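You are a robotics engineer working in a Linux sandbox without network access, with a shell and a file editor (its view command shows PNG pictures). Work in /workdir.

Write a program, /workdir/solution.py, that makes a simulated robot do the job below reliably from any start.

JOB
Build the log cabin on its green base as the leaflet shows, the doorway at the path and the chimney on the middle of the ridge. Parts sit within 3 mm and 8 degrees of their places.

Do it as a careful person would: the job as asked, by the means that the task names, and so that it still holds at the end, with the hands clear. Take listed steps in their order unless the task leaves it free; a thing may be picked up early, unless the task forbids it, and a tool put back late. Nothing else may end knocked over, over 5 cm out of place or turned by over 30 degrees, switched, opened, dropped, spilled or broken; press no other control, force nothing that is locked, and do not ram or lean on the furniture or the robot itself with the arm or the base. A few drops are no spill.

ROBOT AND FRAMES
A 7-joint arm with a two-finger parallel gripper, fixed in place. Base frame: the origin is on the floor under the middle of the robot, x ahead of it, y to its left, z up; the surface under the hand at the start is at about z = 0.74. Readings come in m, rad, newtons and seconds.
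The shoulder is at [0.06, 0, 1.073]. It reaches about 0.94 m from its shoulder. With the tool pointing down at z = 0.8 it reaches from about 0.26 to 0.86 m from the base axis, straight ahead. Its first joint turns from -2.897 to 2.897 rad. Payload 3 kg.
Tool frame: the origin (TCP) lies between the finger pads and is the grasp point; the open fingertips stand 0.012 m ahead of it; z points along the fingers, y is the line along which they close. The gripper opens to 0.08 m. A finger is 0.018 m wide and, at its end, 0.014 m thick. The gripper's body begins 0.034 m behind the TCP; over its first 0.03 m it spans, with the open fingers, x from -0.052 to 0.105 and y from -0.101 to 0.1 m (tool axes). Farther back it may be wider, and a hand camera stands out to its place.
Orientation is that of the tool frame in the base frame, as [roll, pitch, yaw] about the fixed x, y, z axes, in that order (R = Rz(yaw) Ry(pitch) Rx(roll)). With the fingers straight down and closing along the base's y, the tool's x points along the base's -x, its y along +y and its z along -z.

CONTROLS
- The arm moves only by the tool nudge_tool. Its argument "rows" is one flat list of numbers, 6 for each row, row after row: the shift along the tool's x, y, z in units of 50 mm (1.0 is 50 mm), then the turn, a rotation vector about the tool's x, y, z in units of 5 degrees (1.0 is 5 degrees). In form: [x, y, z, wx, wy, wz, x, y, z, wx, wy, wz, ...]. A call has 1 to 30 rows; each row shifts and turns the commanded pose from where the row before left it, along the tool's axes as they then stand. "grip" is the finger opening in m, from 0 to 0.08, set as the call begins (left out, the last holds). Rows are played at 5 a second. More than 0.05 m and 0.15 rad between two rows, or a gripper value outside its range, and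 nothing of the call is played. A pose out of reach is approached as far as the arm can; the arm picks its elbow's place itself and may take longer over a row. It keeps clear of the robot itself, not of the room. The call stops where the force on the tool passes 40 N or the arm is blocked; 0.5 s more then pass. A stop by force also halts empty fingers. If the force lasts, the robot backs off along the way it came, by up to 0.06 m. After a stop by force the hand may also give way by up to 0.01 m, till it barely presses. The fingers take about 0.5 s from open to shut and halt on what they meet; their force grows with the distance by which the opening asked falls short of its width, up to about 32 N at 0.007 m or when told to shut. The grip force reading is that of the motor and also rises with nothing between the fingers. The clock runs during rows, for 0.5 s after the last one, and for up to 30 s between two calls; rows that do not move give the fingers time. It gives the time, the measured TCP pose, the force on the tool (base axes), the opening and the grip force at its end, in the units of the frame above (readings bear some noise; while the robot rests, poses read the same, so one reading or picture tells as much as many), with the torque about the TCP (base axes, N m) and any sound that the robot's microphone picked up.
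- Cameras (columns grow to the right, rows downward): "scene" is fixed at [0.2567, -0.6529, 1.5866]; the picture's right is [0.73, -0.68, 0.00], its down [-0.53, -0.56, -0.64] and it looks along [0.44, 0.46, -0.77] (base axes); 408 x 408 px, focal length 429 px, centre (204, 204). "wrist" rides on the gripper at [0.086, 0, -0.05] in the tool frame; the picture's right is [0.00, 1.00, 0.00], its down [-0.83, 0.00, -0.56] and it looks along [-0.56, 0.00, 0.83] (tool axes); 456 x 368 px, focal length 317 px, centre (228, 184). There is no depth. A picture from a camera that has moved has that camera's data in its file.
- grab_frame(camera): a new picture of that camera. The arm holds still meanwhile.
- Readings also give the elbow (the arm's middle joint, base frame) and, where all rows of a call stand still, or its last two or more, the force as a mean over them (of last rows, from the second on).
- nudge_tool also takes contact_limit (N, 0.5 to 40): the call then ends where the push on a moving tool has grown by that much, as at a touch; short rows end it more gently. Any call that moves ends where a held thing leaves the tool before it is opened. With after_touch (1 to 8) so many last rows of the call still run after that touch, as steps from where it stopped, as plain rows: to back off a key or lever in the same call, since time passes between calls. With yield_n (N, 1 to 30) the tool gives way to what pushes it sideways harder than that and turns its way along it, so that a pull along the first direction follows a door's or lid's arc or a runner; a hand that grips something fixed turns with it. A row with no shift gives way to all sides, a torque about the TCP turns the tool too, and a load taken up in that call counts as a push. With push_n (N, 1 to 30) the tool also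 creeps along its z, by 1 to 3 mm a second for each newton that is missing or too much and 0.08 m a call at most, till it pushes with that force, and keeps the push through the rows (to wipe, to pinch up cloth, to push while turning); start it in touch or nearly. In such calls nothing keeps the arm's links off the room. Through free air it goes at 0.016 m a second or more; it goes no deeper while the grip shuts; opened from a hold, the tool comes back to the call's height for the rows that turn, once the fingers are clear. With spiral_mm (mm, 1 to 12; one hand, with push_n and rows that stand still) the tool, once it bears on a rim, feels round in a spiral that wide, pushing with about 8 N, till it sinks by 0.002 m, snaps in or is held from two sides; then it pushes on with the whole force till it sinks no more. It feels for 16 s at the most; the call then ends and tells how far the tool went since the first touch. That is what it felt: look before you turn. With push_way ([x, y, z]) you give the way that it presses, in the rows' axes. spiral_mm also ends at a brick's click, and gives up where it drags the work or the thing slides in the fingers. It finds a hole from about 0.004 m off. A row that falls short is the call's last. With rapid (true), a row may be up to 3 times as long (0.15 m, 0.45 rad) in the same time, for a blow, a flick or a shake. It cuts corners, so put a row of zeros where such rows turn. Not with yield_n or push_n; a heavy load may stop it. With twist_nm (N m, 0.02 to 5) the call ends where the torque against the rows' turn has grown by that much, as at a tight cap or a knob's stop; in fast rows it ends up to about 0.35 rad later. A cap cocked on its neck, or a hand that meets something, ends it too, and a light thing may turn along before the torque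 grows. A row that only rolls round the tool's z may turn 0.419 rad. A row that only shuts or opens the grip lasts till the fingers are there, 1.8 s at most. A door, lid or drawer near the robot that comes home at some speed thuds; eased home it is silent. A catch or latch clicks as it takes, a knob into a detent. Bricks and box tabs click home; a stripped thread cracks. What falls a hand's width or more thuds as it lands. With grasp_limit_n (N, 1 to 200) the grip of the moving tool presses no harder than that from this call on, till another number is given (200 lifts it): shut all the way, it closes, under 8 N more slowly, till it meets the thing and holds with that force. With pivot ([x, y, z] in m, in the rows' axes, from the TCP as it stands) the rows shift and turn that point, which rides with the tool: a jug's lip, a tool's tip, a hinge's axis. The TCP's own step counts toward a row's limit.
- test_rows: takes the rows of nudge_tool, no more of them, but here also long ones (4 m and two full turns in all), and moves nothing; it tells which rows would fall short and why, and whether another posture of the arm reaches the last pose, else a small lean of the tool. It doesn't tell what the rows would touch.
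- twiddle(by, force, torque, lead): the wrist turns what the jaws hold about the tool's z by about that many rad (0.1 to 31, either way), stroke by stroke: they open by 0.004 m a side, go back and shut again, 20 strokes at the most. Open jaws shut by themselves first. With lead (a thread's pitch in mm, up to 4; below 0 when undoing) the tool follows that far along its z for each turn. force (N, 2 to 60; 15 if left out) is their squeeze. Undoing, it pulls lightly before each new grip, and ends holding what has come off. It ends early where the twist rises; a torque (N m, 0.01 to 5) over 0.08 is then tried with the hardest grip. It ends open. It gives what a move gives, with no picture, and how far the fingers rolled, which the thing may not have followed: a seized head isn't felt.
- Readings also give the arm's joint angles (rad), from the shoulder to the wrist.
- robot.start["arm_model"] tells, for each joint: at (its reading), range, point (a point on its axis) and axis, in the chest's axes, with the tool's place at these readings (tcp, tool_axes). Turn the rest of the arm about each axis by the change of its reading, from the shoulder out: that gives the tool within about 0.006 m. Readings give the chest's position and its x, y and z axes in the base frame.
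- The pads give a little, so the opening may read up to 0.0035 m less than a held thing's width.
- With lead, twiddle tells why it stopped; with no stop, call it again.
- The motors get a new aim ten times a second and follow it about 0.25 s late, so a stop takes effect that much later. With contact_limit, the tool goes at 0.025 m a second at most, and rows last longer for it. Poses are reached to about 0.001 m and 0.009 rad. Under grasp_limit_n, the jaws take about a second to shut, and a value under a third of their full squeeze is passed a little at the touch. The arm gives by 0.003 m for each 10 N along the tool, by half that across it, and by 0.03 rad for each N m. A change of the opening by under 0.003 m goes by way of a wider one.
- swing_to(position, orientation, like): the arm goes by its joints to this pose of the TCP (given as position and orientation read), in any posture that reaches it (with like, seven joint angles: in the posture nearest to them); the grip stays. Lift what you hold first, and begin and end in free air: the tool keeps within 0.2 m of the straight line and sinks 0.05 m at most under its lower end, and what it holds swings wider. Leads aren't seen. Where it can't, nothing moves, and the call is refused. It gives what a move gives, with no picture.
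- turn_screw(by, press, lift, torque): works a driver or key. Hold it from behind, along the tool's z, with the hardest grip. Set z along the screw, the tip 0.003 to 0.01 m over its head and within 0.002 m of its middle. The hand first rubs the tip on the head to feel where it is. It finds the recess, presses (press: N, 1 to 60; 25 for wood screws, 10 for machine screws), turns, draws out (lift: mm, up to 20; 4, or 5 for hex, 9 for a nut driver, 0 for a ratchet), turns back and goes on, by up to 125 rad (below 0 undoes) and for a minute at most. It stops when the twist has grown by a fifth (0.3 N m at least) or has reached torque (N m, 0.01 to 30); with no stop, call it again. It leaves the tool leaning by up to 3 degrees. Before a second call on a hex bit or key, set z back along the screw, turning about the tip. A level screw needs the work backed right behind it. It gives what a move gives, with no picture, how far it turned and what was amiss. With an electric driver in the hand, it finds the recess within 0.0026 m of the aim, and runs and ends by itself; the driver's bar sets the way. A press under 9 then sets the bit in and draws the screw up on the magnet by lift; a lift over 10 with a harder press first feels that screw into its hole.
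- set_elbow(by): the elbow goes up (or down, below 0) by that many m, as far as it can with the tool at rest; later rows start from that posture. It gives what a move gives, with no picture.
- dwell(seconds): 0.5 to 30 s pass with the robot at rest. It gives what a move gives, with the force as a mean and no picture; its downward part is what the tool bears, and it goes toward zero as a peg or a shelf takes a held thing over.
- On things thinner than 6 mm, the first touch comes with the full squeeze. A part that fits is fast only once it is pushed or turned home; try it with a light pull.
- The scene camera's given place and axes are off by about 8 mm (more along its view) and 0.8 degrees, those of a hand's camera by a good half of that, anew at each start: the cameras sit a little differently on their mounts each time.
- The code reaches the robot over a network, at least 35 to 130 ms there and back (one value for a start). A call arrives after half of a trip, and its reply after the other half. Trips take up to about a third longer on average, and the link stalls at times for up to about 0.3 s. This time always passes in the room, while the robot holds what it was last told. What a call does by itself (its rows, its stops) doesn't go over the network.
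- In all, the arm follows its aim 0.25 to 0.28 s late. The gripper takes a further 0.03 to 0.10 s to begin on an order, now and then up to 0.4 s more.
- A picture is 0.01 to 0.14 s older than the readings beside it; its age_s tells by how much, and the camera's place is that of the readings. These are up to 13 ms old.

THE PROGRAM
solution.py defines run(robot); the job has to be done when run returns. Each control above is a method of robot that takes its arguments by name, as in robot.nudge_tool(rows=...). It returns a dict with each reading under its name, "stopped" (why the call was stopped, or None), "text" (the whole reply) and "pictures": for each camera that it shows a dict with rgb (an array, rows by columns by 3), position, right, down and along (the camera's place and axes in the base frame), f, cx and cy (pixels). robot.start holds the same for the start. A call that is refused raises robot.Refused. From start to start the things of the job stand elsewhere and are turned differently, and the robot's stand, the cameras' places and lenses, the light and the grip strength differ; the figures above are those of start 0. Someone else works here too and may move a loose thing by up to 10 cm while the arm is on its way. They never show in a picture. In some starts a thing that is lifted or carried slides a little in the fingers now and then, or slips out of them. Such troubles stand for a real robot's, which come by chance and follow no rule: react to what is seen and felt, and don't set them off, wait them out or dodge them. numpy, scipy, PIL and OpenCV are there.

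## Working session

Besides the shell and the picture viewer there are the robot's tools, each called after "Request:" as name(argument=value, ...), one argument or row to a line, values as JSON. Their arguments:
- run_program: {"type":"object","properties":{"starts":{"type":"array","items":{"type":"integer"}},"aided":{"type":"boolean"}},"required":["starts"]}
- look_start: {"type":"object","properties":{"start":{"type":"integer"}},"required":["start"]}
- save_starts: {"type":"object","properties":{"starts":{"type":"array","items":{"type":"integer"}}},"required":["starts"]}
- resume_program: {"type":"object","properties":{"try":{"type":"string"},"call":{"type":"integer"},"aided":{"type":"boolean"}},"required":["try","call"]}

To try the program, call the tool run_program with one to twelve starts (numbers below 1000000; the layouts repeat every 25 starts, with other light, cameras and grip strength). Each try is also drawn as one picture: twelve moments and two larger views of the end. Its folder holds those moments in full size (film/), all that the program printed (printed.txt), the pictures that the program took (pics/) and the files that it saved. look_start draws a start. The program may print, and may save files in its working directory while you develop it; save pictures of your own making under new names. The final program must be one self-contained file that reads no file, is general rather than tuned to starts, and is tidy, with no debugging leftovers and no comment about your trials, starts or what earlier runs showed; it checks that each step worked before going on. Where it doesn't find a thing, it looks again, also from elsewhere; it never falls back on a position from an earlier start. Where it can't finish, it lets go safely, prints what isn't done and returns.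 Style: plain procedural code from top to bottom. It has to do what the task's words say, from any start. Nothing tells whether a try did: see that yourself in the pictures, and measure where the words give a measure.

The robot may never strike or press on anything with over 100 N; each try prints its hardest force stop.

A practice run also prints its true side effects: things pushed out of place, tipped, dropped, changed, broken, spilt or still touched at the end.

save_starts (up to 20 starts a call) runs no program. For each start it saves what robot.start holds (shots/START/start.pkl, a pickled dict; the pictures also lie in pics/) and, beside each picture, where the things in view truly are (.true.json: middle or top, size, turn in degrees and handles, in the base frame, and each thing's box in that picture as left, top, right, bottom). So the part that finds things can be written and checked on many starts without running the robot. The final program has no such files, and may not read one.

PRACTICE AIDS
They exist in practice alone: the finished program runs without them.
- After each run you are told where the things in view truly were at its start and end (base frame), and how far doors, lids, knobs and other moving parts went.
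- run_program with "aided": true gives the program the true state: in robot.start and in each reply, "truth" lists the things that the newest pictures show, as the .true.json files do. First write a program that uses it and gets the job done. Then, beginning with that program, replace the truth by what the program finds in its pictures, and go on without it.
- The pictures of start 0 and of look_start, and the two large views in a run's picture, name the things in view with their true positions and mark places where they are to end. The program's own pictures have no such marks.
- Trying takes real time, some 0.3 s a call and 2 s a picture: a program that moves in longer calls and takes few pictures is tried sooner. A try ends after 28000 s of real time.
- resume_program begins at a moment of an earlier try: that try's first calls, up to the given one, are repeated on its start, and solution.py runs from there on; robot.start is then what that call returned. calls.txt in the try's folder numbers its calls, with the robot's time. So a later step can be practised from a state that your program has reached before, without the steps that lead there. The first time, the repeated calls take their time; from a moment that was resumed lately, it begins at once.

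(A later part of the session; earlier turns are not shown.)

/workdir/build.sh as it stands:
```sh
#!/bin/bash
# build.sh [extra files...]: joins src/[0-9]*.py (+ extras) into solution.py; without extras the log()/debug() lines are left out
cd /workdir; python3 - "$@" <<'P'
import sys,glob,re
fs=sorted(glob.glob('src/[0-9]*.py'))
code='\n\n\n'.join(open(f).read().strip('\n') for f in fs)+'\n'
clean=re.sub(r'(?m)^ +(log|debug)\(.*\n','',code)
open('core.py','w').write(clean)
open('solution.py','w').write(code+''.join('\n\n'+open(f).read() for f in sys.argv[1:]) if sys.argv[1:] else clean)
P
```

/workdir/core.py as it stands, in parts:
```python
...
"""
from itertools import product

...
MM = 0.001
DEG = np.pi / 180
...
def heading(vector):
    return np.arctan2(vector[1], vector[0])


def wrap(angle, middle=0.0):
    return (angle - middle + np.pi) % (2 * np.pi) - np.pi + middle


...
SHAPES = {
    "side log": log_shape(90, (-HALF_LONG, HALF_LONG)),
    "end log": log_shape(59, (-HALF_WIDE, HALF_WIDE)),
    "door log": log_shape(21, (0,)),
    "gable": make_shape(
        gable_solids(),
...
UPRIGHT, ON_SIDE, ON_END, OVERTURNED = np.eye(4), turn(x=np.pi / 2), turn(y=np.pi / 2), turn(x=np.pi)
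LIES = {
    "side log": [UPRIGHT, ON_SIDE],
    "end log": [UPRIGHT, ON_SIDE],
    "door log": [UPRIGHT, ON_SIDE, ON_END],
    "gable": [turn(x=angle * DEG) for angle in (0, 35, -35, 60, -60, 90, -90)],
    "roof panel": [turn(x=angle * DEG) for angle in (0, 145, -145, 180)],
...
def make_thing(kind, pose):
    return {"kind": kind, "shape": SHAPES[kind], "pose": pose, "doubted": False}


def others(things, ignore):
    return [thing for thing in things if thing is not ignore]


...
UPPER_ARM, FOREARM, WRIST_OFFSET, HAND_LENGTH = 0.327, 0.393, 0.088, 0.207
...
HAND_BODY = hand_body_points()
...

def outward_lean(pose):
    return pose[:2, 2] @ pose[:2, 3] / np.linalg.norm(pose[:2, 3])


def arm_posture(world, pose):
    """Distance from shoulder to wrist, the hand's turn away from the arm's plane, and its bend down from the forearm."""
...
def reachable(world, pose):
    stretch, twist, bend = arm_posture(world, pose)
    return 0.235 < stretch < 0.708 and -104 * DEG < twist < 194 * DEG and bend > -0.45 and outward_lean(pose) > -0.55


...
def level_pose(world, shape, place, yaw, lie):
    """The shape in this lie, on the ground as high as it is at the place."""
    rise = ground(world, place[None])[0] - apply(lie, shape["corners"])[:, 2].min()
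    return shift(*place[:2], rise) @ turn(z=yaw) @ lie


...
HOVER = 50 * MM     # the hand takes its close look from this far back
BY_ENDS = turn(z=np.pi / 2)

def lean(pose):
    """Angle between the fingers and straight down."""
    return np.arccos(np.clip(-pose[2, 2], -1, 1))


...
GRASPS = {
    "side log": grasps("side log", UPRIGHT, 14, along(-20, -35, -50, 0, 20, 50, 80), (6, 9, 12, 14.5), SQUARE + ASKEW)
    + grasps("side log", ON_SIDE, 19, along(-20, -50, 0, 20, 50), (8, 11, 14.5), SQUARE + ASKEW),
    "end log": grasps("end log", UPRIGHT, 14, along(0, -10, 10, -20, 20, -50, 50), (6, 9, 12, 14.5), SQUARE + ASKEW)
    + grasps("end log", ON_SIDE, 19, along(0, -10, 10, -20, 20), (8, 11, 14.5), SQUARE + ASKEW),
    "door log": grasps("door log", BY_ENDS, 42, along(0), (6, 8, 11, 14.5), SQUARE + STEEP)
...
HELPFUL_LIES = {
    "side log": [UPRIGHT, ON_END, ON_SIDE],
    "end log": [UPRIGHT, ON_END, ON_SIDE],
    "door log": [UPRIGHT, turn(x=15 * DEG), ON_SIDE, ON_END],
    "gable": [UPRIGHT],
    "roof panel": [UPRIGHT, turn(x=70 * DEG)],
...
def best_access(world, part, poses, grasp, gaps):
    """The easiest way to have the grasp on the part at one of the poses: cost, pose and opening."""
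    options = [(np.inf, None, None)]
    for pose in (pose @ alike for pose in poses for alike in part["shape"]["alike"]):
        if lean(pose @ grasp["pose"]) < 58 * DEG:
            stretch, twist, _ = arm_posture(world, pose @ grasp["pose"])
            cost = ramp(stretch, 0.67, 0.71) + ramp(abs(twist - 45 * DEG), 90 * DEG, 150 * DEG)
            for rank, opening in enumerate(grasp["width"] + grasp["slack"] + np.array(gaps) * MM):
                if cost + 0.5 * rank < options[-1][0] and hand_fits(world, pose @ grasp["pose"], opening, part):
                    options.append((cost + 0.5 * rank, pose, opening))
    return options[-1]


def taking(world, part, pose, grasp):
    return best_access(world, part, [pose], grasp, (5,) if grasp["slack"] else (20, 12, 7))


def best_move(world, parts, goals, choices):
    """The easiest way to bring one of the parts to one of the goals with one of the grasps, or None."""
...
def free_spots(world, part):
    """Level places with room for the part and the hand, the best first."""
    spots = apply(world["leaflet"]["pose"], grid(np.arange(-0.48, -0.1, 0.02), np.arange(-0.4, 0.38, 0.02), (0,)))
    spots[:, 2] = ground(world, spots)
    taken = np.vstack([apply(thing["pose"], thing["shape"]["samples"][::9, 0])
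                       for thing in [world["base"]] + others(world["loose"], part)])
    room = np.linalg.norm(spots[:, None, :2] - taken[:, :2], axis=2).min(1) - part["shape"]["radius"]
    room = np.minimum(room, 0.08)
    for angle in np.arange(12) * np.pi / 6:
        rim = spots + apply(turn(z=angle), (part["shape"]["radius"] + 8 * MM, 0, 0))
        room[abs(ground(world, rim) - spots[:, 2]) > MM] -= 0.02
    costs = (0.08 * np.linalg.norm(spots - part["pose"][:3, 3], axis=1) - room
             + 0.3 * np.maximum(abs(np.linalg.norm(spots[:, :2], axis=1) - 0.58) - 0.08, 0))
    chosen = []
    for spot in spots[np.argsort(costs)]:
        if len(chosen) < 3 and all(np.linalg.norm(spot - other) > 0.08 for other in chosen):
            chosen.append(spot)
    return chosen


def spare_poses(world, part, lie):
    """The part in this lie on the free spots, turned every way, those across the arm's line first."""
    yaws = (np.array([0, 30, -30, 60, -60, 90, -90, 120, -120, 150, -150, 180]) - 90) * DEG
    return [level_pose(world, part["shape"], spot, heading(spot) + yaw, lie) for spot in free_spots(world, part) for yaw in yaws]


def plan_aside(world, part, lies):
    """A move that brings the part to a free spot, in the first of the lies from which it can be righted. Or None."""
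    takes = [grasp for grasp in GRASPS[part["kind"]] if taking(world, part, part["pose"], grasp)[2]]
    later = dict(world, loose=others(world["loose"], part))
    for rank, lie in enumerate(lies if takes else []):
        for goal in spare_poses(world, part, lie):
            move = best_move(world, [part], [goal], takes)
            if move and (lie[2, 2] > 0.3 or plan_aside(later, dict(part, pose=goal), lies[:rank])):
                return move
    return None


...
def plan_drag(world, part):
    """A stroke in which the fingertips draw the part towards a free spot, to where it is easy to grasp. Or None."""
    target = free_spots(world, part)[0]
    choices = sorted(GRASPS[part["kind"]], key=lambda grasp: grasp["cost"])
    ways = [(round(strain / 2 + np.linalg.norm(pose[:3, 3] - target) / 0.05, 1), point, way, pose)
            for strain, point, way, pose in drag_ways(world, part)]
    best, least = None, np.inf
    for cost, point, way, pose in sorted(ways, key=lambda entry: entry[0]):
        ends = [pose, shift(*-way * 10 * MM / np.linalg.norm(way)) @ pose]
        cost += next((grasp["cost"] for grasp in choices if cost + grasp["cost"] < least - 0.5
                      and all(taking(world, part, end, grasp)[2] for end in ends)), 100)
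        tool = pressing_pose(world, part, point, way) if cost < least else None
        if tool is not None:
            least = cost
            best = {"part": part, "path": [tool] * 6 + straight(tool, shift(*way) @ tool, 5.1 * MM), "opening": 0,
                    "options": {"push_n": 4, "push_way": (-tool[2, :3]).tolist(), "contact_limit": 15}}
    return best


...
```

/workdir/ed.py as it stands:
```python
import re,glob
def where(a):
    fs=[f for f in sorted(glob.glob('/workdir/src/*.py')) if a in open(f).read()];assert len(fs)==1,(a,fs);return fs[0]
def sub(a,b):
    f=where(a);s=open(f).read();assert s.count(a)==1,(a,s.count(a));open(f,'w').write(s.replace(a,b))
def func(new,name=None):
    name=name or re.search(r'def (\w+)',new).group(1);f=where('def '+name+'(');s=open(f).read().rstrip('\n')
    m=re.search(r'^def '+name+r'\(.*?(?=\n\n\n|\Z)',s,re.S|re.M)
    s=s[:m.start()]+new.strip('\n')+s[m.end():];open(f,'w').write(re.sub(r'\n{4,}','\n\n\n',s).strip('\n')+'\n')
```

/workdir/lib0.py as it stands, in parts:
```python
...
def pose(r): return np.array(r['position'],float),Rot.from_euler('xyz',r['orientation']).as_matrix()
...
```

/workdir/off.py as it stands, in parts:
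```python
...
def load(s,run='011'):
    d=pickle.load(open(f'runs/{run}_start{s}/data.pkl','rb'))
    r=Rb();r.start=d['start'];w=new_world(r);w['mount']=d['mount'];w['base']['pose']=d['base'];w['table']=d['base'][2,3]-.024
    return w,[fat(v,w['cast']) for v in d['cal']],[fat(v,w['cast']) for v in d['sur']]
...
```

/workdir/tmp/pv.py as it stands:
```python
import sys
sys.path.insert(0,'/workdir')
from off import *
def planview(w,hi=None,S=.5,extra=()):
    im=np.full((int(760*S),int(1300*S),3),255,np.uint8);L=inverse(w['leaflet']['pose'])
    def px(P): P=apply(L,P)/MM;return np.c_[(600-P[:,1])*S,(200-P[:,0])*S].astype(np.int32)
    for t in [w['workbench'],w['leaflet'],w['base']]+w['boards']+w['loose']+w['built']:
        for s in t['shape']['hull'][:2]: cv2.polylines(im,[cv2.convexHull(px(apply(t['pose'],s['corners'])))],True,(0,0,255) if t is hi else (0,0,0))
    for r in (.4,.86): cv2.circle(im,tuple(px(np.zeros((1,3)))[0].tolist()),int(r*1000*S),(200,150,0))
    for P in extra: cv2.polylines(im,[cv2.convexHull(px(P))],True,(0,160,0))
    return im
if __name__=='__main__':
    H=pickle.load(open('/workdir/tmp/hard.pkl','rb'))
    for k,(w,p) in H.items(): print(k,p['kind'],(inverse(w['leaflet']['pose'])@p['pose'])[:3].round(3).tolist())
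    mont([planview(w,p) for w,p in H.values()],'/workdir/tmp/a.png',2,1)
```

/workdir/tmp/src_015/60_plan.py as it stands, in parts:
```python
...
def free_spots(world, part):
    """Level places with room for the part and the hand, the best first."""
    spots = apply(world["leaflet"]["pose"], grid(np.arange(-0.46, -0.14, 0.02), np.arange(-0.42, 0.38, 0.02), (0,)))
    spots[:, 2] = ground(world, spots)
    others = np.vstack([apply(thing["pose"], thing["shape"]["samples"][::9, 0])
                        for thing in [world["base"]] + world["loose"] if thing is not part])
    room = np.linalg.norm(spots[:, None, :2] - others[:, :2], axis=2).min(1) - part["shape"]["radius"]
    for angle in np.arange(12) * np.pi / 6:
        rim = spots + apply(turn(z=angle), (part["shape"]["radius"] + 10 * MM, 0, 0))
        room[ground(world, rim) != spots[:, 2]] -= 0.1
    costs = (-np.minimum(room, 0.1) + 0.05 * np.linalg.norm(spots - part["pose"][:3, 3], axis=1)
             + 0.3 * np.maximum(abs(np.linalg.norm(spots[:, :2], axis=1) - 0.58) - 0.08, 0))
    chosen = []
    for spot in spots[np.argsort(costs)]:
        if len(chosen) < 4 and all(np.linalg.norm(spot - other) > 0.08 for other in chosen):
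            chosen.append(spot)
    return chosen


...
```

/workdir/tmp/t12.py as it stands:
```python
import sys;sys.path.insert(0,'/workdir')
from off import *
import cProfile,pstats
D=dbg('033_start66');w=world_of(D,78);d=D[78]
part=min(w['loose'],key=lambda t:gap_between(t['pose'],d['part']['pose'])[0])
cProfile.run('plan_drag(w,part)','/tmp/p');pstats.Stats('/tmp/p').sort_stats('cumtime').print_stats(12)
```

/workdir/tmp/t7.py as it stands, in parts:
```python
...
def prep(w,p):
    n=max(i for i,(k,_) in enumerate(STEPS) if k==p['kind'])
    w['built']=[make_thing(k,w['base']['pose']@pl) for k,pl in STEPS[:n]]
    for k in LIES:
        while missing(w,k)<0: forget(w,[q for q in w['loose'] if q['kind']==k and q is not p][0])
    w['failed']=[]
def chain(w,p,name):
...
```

```bash
cd /workdir && grep -n "def wrap" -A3 src/10_kit.py; python3 - <<'E'
from ed import *
func('''def arm_posture(world, poses):
    """For one tool pose or many: the distance from shoulder to wrist, the hand's turn away from the arm's plane,
    its lean away from the robot, and its bend down from the forearm."""
    x, y, z, place = (poses[..., :3, k] for k in range(4))
    arm = place - HAND_LENGTH * z - world["shoulder"]
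    out = arm - (arm * z).sum(-1, keepdims=True) * z
    wrist = arm - WRIST_OFFSET * out / np.linalg.norm(out, axis=-1, keepdims=True)
    stretch = np.linalg.norm(wrist, axis=-1)
    twist = wrap(np.arctan2(-(out * y).sum(-1), -(out * x).sum(-1)), 45 * DEG)
    outward = np.arcsin((z * place)[..., :2].sum(-1) / np.linalg.norm(place[..., :2], axis=-1))
    corner = np.arccos(np.minimum((stretch ** 2 + FOREARM ** 2 - UPPER_ARM ** 2) / (2 * stretch * FOREARM), 1))
    return stretch, twist, outward, 78 * DEG + np.arcsin(wrist[..., 2] / stretch) - corner - outward
''')
sub('''def outward_lean(pose):
    return pose[:2, 2] @ pose[:2, 3] / np.linalg.norm(pose[:2, 3])


''','')
func('''def reachable(world, poses):
    stretch, twist, outward, bend = arm_posture(world, poses)
    return (stretch > 0.235) & (stretch < 0.708) & (abs(twist - 45 * DEG) < 149 * DEG) & (outward > -0.58) & (bend > -0.45)
''')
sub('''stretch, twist, _ = arm_posture(world, pose @ grasp["pose"])''','''stretch, twist = arm_posture(world, pose @ grasp["pose"])[:2]''')
func('''def lean(poses):
    """Angle between the fingers and straight down."""
    return np.arccos(np.clip(-poses[..., 2, 2], -1, 1))
''')
sub('''def taking(''','''def within_reach(world, part, pose, choices):
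    """Those of the grasps with which the arm reaches the part at this pose, with the hand above the table. Cheapest first."""
    tools = (pose @ np.array(part["shape"]["alike"]))[:, None] @ np.array([grasp["pose"] for grasp in choices])
    heights = tools[..., 2, :3] @ HAND_BODY.T + tools[..., 2, 3:]
    possible = reachable(world, tools) & (lean(tools) < MOST_LEAN) & (heights.min(-1) > world["table"])
    return sorted(compress(choices, possible.any(0)), key=lambda grasp: grasp["cost"])


def taking(''')
sub('''        if lean(pose @ grasp["pose"]) < 58 * DEG:''','''        if lean(pose @ grasp["pose"]) < MOST_LEAN:''')
sub('''BY_ENDS = turn''','''MOST_LEAN = 58 * DEG
BY_ENDS = turn''')
sub('from itertools import product','from itertools import compress, product')
sub('''    takes = [grasp for grasp in GRASPS[part["kind"]] if taking(world, part, part["pose"], grasp)[2]]
''','''    takes = [grasp for grasp in within_reach(world, part, part["pose"], GRASPS[part["kind"]])
             if taking(world, part, part["pose"], grasp)[2]]
''')
sub('''            move = best_move(world, [part], [goal], takes)''','''            move = best_move(world, [part], [goal], within_reach(world, part, goal, takes))''')
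sub('''    choices = sorted(GRASPS[part["kind"]], key=lambda grasp: grasp["cost"])
''','')
sub('''        cost += next((grasp["cost"] for grasp in choices if cost + grasp["cost"] < least - 0.5
                      and all(taking(world, part, end, grasp)[2] for end in ends)), 100)''','''        cost += next((grasp["cost"] for grasp in within_reach(world, part, pose, GRASPS[part["kind"]])
                      if cost + grasp["cost"] < least - 0.5 and all(taking(world, part, end, grasp)[2] for end in ends)), 100)''')
E
./build.sh x_dbg.py; python3 tmp/t12.py | grep core.py | cut -c1-110 | head -5;  timeout 500 python3 -u tmp/t7.py > tmp/t7.out; cut -c1-150 tmp/t7.out
```

```text
62:def wrap(angle, middle=0.0):
63-    return (angle - middle + np.pi) % (2 * np.pi) - np.pi + middle
64-
65-
      650    0.023    0.000    8.084    0.012 /workdir/core.py:1389(<genexpr>)
    14973    0.009    0.000    8.056    0.001 /workdir/core.py:1390(<genexpr>)
     7488    0.012    0.000    8.047    0.001 /workdir/core.py:1248(taking)
     7488    0.302    0.000    8.036    0.001 /workdir/core.py:1227(best_access)
    17032    0.147    0.000    6.379    0.000 /workdir/core.py:1218(hand_fits)
{'side log': 1197, 'end log': 1322, 'door log': 719, 'gable': 497, 'roof panel': 219, 'chimney': 228}
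2 gable drag [-21. -77.   0.] 20 0.027 6.3
2 gable drag [-28.  28.   0.] 0 -0.046 7.3
2 gable grasp [  0. -15.   0.] [ 0.  1. -0.] 0 28 [ 0.   -0.88  0.47] False 1.0
2 gable raise [-27.  -0.  21.] 12 0.0 0.1
2 gable grasp [0. 0. 7.] [ 0.  0. -1.] 0 0 [ 0. -0.  1.] True 0.0
5 chimney drag [-40.   0.   0.] 0 0.0 5.3
5 chimney grasp [  0.   4. -13.] [-0.   -0.82  0.57] 37 35 [0. 1. 0.] False 0.3
5 chimney grasp [ 0.  3. 16.] [-0.   -0.87 -0.5 ] 28 50 [0.   0.17 0.98] False 0.1
5 chimney grasp [ 0.  0. 17.] [ 0.  0. -1.] 0 0 [ 0. -0.  1.] True 0.0
16 side log drag [   0. -100.   -0.] 45 0.0 26.8
16 side log grasp [-20. -14.   0.] [ 0.  1. -0.] 25 0 [ 0. -1.  0.] False 2.3
16 side log grasp [ 60. -10.   0.] [-0.71  0.71 -0.  ] 45 45 [ 1.  0. -0.] False 1.4
16 side log grasp [56.  0.  7.] [-0.64  0.   -0.77] 50 40 [0. 0. 1.] False 0.3
16 side log grasp [-20.   0.   6.] [ 0.  0. -1.] 0 0 [-0. -0.  1.] True 0.0
24 roof panel drag [-99. -99.   0.] 35 0.002 14.7
24 roof panel grasp [-28.   0.  12.] [ 0.  0. -1.] 5 30 [0.   0.51 0.86] True 0.0
11 side log drag [ 30. -52.   0.] 20 0.0 26.5
11 side log grasp [-20. -14.   0.] [ 0.  1. -0.] 20 0 [ 0. -1.  0.] False 1.3
11 side log grasp [ 60. -10.   0.] [-0.71  0.71 -0.  ] 45 45 [ 1.  0. -0.] False 0.9
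11 side log grasp [56.  0.  7.] [-0.64  0.   -0.77] 50 40 [0. 0. 1.] False 0.2
11 side log grasp [-20.   0.   6.] [ 0.  0. -1.] 0 0 [-0. -0.  1.] True 0.0
2b gable grasp [  0. -15.   0.] [ 0.  1. -0.] 7 28 [ 0.   -0.88  0.47] False 0.3
2b gable raise [-27.   0.  21.] 12 -0.0 0.1
2b gable grasp [0. 0. 7.] [ 0.  0. -1.] 0 0 [-0.  0.  1.] True 0.0
11r roof panel drag [-135.   36.    0.] 0 -0.0 14.5
11r roof panel grasp [-28.   0.  12.] [ 0.  0. -1.] 1 30 [-0.    0.51  0.86] True 0.0
e end log drag [-71. -71.   0.] 0 0.0 85.9
e end log drag [20.  0.  0.] 0 0.0 104.9
e end log drag [-17. -10.   0.] 0 0.0 87.7/workdir/core.py:323: RuntimeWarning: invalid value encountered in arcsin
  outward = np.arcsin((z * place)[..., :2].sum(-1) / np.linalg.norm(place[..., :2], axis=-1))
```

```bash
cd /workdir && python3 - <<'E'
from ed import *
sub('''    outward = np.arcsin((z * place)[..., :2].sum(-1) / np.linalg.norm(place[..., :2], axis=-1))''','''    outward = np.arcsin(np.clip((z * place)[..., :2].sum(-1) / np.linalg.norm(place[..., :2], axis=-1), -1, 1))''')
E
./build.sh x_dbg.py; cat > tmp/t13.py <<'E'
from t7 import *
H=pickle.load(open('/workdir/tmp/hard.pkl','rb'));w,p=H['e'];prep(w,p)
print(p['pose'][:3,3],p['pose'][2,:3],len(w['built']),len(w['loose']))
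for spot in free_spots(w,p):
  for name,lie in (('side',ON_SIDE),('end',ON_END),('up',UPRIGHT)):
    pose=level_pose(w,p['shape'],spot,heading(spot)-np.pi/2,lie)
    T=[g for g in GRASPS['end log'] if not g['slack'] and abs(g['pose'][0,2])>.6 and taking(w,p,pose,g)[2]]
    R=within_reach(w,p,pose,T) if T else []
    print(spot,name,len(T),len(R),sorted({(round(g['pose'][0,3]/MM),round(np.arcsin(g['pose'][0,2])/DEG),'S' if abs(g['pose'][2,2])<.01 else 'U') for g in T})[-7:])
E
python3 tmp/t13.py | cut -c1-220
```

```text
[ 0.52 -0.14  0.75] [ 0. -1.  0.] 11 8
[ 0.45 -0.21  0.74] side 6 6 [(19, -40, 'S'), (20, -45, 'S'), (27, -40, 'S'), (29, -40, 'S'), (30, -45, 'S'), (31, -50, 'S')]
[ 0.45 -0.21  0.74] end 37 37 [(57, -50, 'U'), (58, -45, 'U'), (58, -40, 'U'), (59, -50, 'U'), (59, -40, 'U'), (60, -45, 'U'), (61, -50, 'U')]
[ 0.45 -0.21  0.74] up 15 15 [(56, -40, 'U'), (58, -45, 'U'), (58, -40, 'U'), (59, -50, 'U'), (59, -40, 'U'), (60, -45, 'U'), (61, -50, 'U')]
[ 0.39 -0.27  0.74] side 6 6 [(19, -40, 'S'), (20, -45, 'S'), (27, -40, 'S'), (29, -40, 'S'), (30, -45, 'S'), (31, -50, 'S')]
[ 0.39 -0.27  0.74] end 37 37 [(57, -50, 'U'), (58, -45, 'U'), (58, -40, 'U'), (59, -50, 'U'), (59, -40, 'U'), (60, -45, 'U'), (61, -50, 'U')]
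[ 0.39 -0.27  0.74] up 15 15 [(56, -40, 'U'), (58, -45, 'U'), (58, -40, 'U'), (59, -50, 'U'), (59, -40, 'U'), (60, -45, 'U'), (61, -50, 'U')]
[ 0.43 -0.13  0.74] side 6 6 [(19, -40, 'S'), (20, -45, 'S'), (27, -40, 'S'), (29, -40, 'S'), (30, -45, 'S'), (31, -50, 'S')]
[ 0.43 -0.13  0.74] end 37 37 [(57, -50, 'U'), (58, -45, 'U'), (58, -40, 'U'), (59, -50, 'U'), (59, -40, 'U'), (60, -45, 'U'), (61, -50, 'U')]
[ 0.43 -0.13  0.74] up 15 15 [(56, -40, 'U'), (58, -45, 'U'), (58, -40, 'U'), (59, -50, 'U'), (59, -40, 'U'), (60, -45, 'U'), (61, -50, 'U')]
```

```bash
cd /workdir && cat > tmp/t13.py <<'E'
from t7 import *
H=pickle.load(open('/workdir/tmp/hard.pkl','rb'));w,p=H['e'];prep(w,p)
print([(q['kind'],q['pose'][:2,3]) for q in w['loose']])
spot=free_spots(w,p)[0]
pose=level_pose(w,p['shape'],spot,heading(spot)-np.pi/2,ON_SIDE)
T=[g for g in GRASPS['end log'] if not g['slack'] and abs(g['pose'][0,2])>.6 and taking(w,p,pose,g)[2]]
for goal in spare_poses(w,p,ON_END)[:12]:
    m=best_move(w,[p],[goal],T)
    later=dict(w,loose=others(w['loose'],p))
    T2=[g for g in GRASPS['end log'] if taking(later,p,goal,g)[2]]
    print(m is not None,len(within_reach(w,p,goal,T)),len(T2),[best_move(later,[dict(p,pose=goal)],[u],T2) is not None for u in spare_poses(later,dict(p,pose=goal),UPRIGHT)[:2]])
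t=time.time();print(plan_aside(w,p,HELPFUL_LIES['end log'][:2]) is not None,time.time()-t)
E
python3 tmp/t13.py | cut -c1-420
```

```text
[('roof panel', array([ 0.69, -0.31])), ('roof panel', array([ 0.66, -0.47])), ('gable', array([ 0.74, -0.17])), ('gable', array([ 0.78, -0.16])), ('side log', array([0.6 , 0.31])), ('side log', array([0.84, 0.4 ])), ('chimney', array([ 0.49, -0.39])), ('end log', array([ 0.52, -0.14]))]
False 0 37 [True, True]
False 0 37 [True, True]
False 0 37 [True, True]
False 6 15 [False, False]
False 6 15 [False, False]
False 6 15 [False, False]
False 6 15 [False, False]
False 6 15 [False, False]
False 6 15 [False, False]
False 0 37 [True, True]
False 0 37 [True, True]
False 0 37 [True, True]
False 0.735999345779419
```

```bash
cd /workdir && python3 - <<'E'
from ed import *
sub('''    yaws = (np.array([0, 30, -30, 60, -60, 90, -90, 120, -120, 150, -150, 180]) - 90) * DEG
''','''    yaws = (np.array(sorted(np.arange(-180, 180, 22.5), key=abs)) - 90) * DEG
''')
sub('''        if len(chosen) < 3 and all(''','''        if len(chosen) < 4 and all(''')
E
./build.sh x_dbg.py; cat > tmp/t13.py <<'E'
from t7 import *
H=pickle.load(open('/workdir/tmp/hard.pkl','rb'));w,p=H['e'];prep(w,p);chain(w,p,'e')
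rng=np.random.default_rng(1)
for kind,lies in LIES.items():
    for lie in lies[1:] if kind not in('gable','roof panel') else lies[-1:]:
        w,_=pickle.load(open('/workdir/tmp/hard.pkl','rb'))['e']
        p=make_thing(kind,level_pose(w,SHAPES[kind],np.array([.45,.2,.74]),rng.uniform(0,6),lie));w['loose'].append(p);prep(w,p);chain(w,p,'r')
E
timeout 550 python3 -u tmp/t13.py > tmp/t7.out; cut -c1-150 tmp/t7.out
```

```text
e end log grasp [  0. -14.   0.] [ 0.  1. -0.] 0 0 [ 0. -1.  0.] False 2.6
e end log grasp [ 20. -10.   0.] [-0.71  0.71 -0.  ] 45 45 [1. 0. 0.] False 1.3
e end log grasp [56.  0.  6.] [-0.71  0.   -0.71] 45 45 [0. 0. 1.] False 0.2
e end log grasp [0. 0. 6.] [ 0.  0. -1.] 0 0 [-0.  0.  1.] True 0.0
r side log grasp [-20.  -8.   0.] [ 0.  1. -0.] 0 0 [ 0. -1.  0.] False 2.4
r side log grasp [57. -8.  0.] [-0.64  0.77 -0.  ] 40 50 [ 1.  0. -0.] False 1.0
r side log grasp [56.  0.  7.] [-0.64  0.   -0.77] 50 40 [0. 0. 1.] False 0.2
r side log grasp [-20.   0.   6.] [ 0.  0. -1.] 0 0 [-0. -0.  1.] True 0.0
r end log grasp [ 20. -10.   0.] [-0.71  0.71 -0.  ] 45 45 [1. 0. 0.] False 1.5
r end log grasp [56.  0.  6.] [-0.71  0.   -0.71] 45 45 [0. 0. 1.] False 0.2
r end log grasp [0. 0. 6.] [ 0.  0. -1.] 0 0 [-0.  0.  1.] True 0.0
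r door log grasp [-0. -9. 11.] [ 0.    0.64 -0.77] 50 25 [ 0.   -0.26  0.97] False 0.6
r door log grasp [0. 0. 6.] [ 0.  0. -1.] 0 0 [ 0. -0.  1.] True 0.0
r door log grasp [20.  0.  6.] [-0.71  0.   -0.71] 45 45 [0. 0. 1.] False 0.6
r door log grasp [0. 0. 6.] [ 0.  0. -1.] 0 0 [ 0. -0.  1.] True 0.0
r gable grasp [  5. -14.   1.] [-0.34  0.93 -0.14] 21 28 [ 0.   -0.88  0.47] False 0.3
r gable raise [-27.  -0.  21.] 12 0.0 0.1
r gable grasp [0. 0. 7.] [ 0.  0. -1.] 0 0 [-0.  0.  1.] True 0.0
r roof panel grasp [ 56.   2. -20.] [ 0.   -0.17  0.98] 10 34 [ 0.    0.69 -0.72] False 0.1
r roof panel grasp [ 56.  11. -17.] [ 0.   -0.98  0.17] 36 30 [0.   0.94 0.34] False 0.1
r roof panel grasp [-28.   0.  12.] [ 0.  0. -1.] 0 30 [-0.    0.51  0.86] True 0.0
r chimney grasp [  4.   0. -18.] [-0.71  0.    0.71] 45 45 [1. 0. 0.] False 0.3
r chimney grasp [-2.  0. 16.] [ 0.64  0.   -0.77] 48 40 [0. 0. 1.] False 0.1
r chimney grasp [ 0.  0. 17.] [ 0.  0. -1.] 0 0 [-0. -0.  1.] True 0.0
r chimney grasp [-0. -3. 16.] [ 0.    0.87 -0.5 ] 28 50 [ 0.   -0.17  0.98] False 0.1
r chimney grasp [ 0.  0. 17.] [ 0.  0. -1.] 0 0 [-0. -0.  1.] True 0.0
r chimney grasp [ 3.  0. 14.] [-1.  0. -0.] 2 0 [1. 0. 0.] False 0.3
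r chimney grasp [-2.  0. 16.] [ 0.64  0.   -0.77] 48 40 [0. 0. 1.] False 0.1
r chimney grasp [ 0.  0. 17.] [ 0.  0. -1.] 0 0 [-0. -0.  1.] True 0.0
```

```bash
cd /workdir && ls && wc -l src/* && cat build.sh && cat x_dbg.py && cat lg.sh
```

```text
build.sh
col.py
core.py
dv.py
ed.py
fake.py
g1.py
g2.py
g3.py
g4.py
geo.py
lg.sh
lib0.py
mont.py
off.py
pics
res.sh
runs
shots
solution.py
src
start0
sv.py
td.sh
tmp
x_collect.py
x_dbg.py
x_drop.py
x_probe.py
x_res.py
  267 src/10_kit.py
  231 src/20_arm.py
  276 src/30_see.py
   77 src/40_base.py
  213 src/50_find.py
   64 src/55_survey.py
  302 src/60_plan.py
  264 src/70_move.py
  162 src/80_run.py
 1856 total
#!/bin/bash
# build.sh [extra files...]: joins src/[0-9]*.py (+ extras) into solution.py; without extras the log()/debug() lines are left out
cd /workdir; python3 - "$@" <<'P'
import sys,glob,re
fs=sorted(glob.glob('src/[0-9]*.py'))
code='\n\n\n'.join(open(f).read().strip('\n') for f in fs)+'\n'
clean=re.sub(r'(?m)^ +(log|debug)\(.*\n','',code)
open('core.py','w').write(clean)
open('solution.py','w').write(code+''.join('\n\n'+open(f).read() for f in sys.argv[1:]) if sys.argv[1:] else clean)
P
import pickle,builtins,traceback,re
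U=np.repeat([MM,DEG],3)
np.set_printoptions(precision=2,suppress=True,linewidth=200)
DBG=[]
def log(*a,quiet=False):
    s=' '.join(str(np.round(x,1) if isinstance(x,np.ndarray) and abs(x).max()>1 else x) for x in a)
    s=re.sub(r'(?<=\S) +',' ',s).replace('[ ','[').replace(' ]',']')
    with open('log.txt','a') as f: builtins.print(('~' if quiet else '')+s,file=f)
def slim(v): return v and ([slim(x) for x in v] if isinstance(v,list) else {k:v[k] for k in ('rgb','nominal','camera','f','centre','tool','fingers')})
def lite(t): return {k:t[k] for k in t if k!='shape'}
def debug(w,tag,view,kind=None,pose=None,ref=None,score=0,first=None,quiet=False):
    if tag=='finish':
        b=w['base']['pose'];away=heading(w['leaflet']['pose'][:3,0])
        vs=[look(w,apply(b,(0,0,.07)),.24,away+yaw*DEG,52*DEG) for yaw in (110,40,-60)]
        out=[]
        for k,(kind,place) in list(enumerate(STEPS))[:len(w['built'])][-7:]:
            sc,p=best_fit(w,kind,[b@place],vs,(8,5,3,2),w['built'][k]);e=step_between(b@place,p)/U
            out.append('%s %.2f %s %.1f'%(kind[:4],sc,e[:3].round(1),np.linalg.norm(e[3:])))
        log('END',w['reading']['clock'],' | '.join(out))
        for v in vs: debug(w,'end',v)
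        return
    log('  ',len(DBG),tag,*([] if ref is None else [(step_between(ref,pose)/U).round(1),round(score,2)]),*([pose[:3,3]/MM] if tag=='FOLLOW' else []),quiet=quiet or tag=='end')
    if quiet: return
    DBG.append(0)
    with open('dbg.pkl','ab') as f: pickle.dump(dict(tag=tag,view=slim(view),first=slim(first),part=kind and dict(kind=kind,pose=pose),ref=ref,score=score,hold=w['hold'],cast=w['cast'],mount=w['mount'],base=w['base']['pose'],leaflet=w['leaflet']['pose'],workbench=w['workbench']['pose'],built=[lite(t) for t in w['built']],loose=[lite(t) for t in w['loose']],boards=w['boards'] if len(DBG)==1 else None,clock=w['reading']['clock'],shoulder=w['shoulder'],lens=w['lens'],table=w['table']),f)
_run=run
def run(robot):
    try: _run(robot)
    except Exception as e:
        log(traceback.format_exc());builtins.print('CRASH',repr(e)[:200])
#!/bin/bash
# compact log: one line per move
f=/workdir/runs/$1/log.txt; [ "$1" = fake ] && f=/workdir/tmp/fake/log.txt
python3 - "$f" "$2" <<'PY'
import sys,re
L=[l.rstrip() for l in open(sys.argv[1]) if not l.startswith('~')]
out=[];full=sys.argv[2]=='all'
def nums(s): return [float(x) for x in re.findall(r'-?\d+\.?\d*(?:e-?\d+)?',s)]
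for l in L:
    w=l.split()
    if not w: continue
    if re.match(r'\d+ [a-z ]+ t ',l):
        n=nums(l);out.append('%d%s t%d (%d,%d)%s%s:'%(n[0],w[1][0],n[1],n[2],n[3],'' if n[7]**2>.9 else ' up%.1f,%.1f'%(n[5],n[6]),'' if w[-1]=='True' else '*'))
    elif not out or not l.startswith(' '): out.append(l[:400])
    elif len(w)>2 and w[1] in('close','hold','check'):
        n=nums(l);d=max(abs(x) for x in n[1:4]);a=max(abs(x) for x in n[4:7])
        out[-1]+=' %s%d=%d%s'%({'close':'c','hold':'h','check':'k'}[w[1]],n[0],n[7]*100,'(%.0f/%.0f)'%(d,a) if d>2.2 or a>4 else '')
    elif w[0] in('seat','rub'): out[-1]+=' %s%.1f'%(w[0][0].upper(),nums(l)[2])
    elif w[0]=='SHORT' and 'left the' in l: pass
    elif len(w)>1 and w[1]=='search': out[-1]+=' ?'+w[0]
    elif w[0]=='aside': out[-1]+=' aside'
    else: out[-1]+=' '+' '.join(w)[:150].replace('0.','.') if 0 else ' '+' '.join(w)[:200]
for o in out:
    if full or not re.fullmatch(r'\d+\w t\d+ \(\S+\): c\d+=\d+ c\d+=\d+ h\d+=\d+ S\S+ k\d+=\d+',o): print(o)
PY
```

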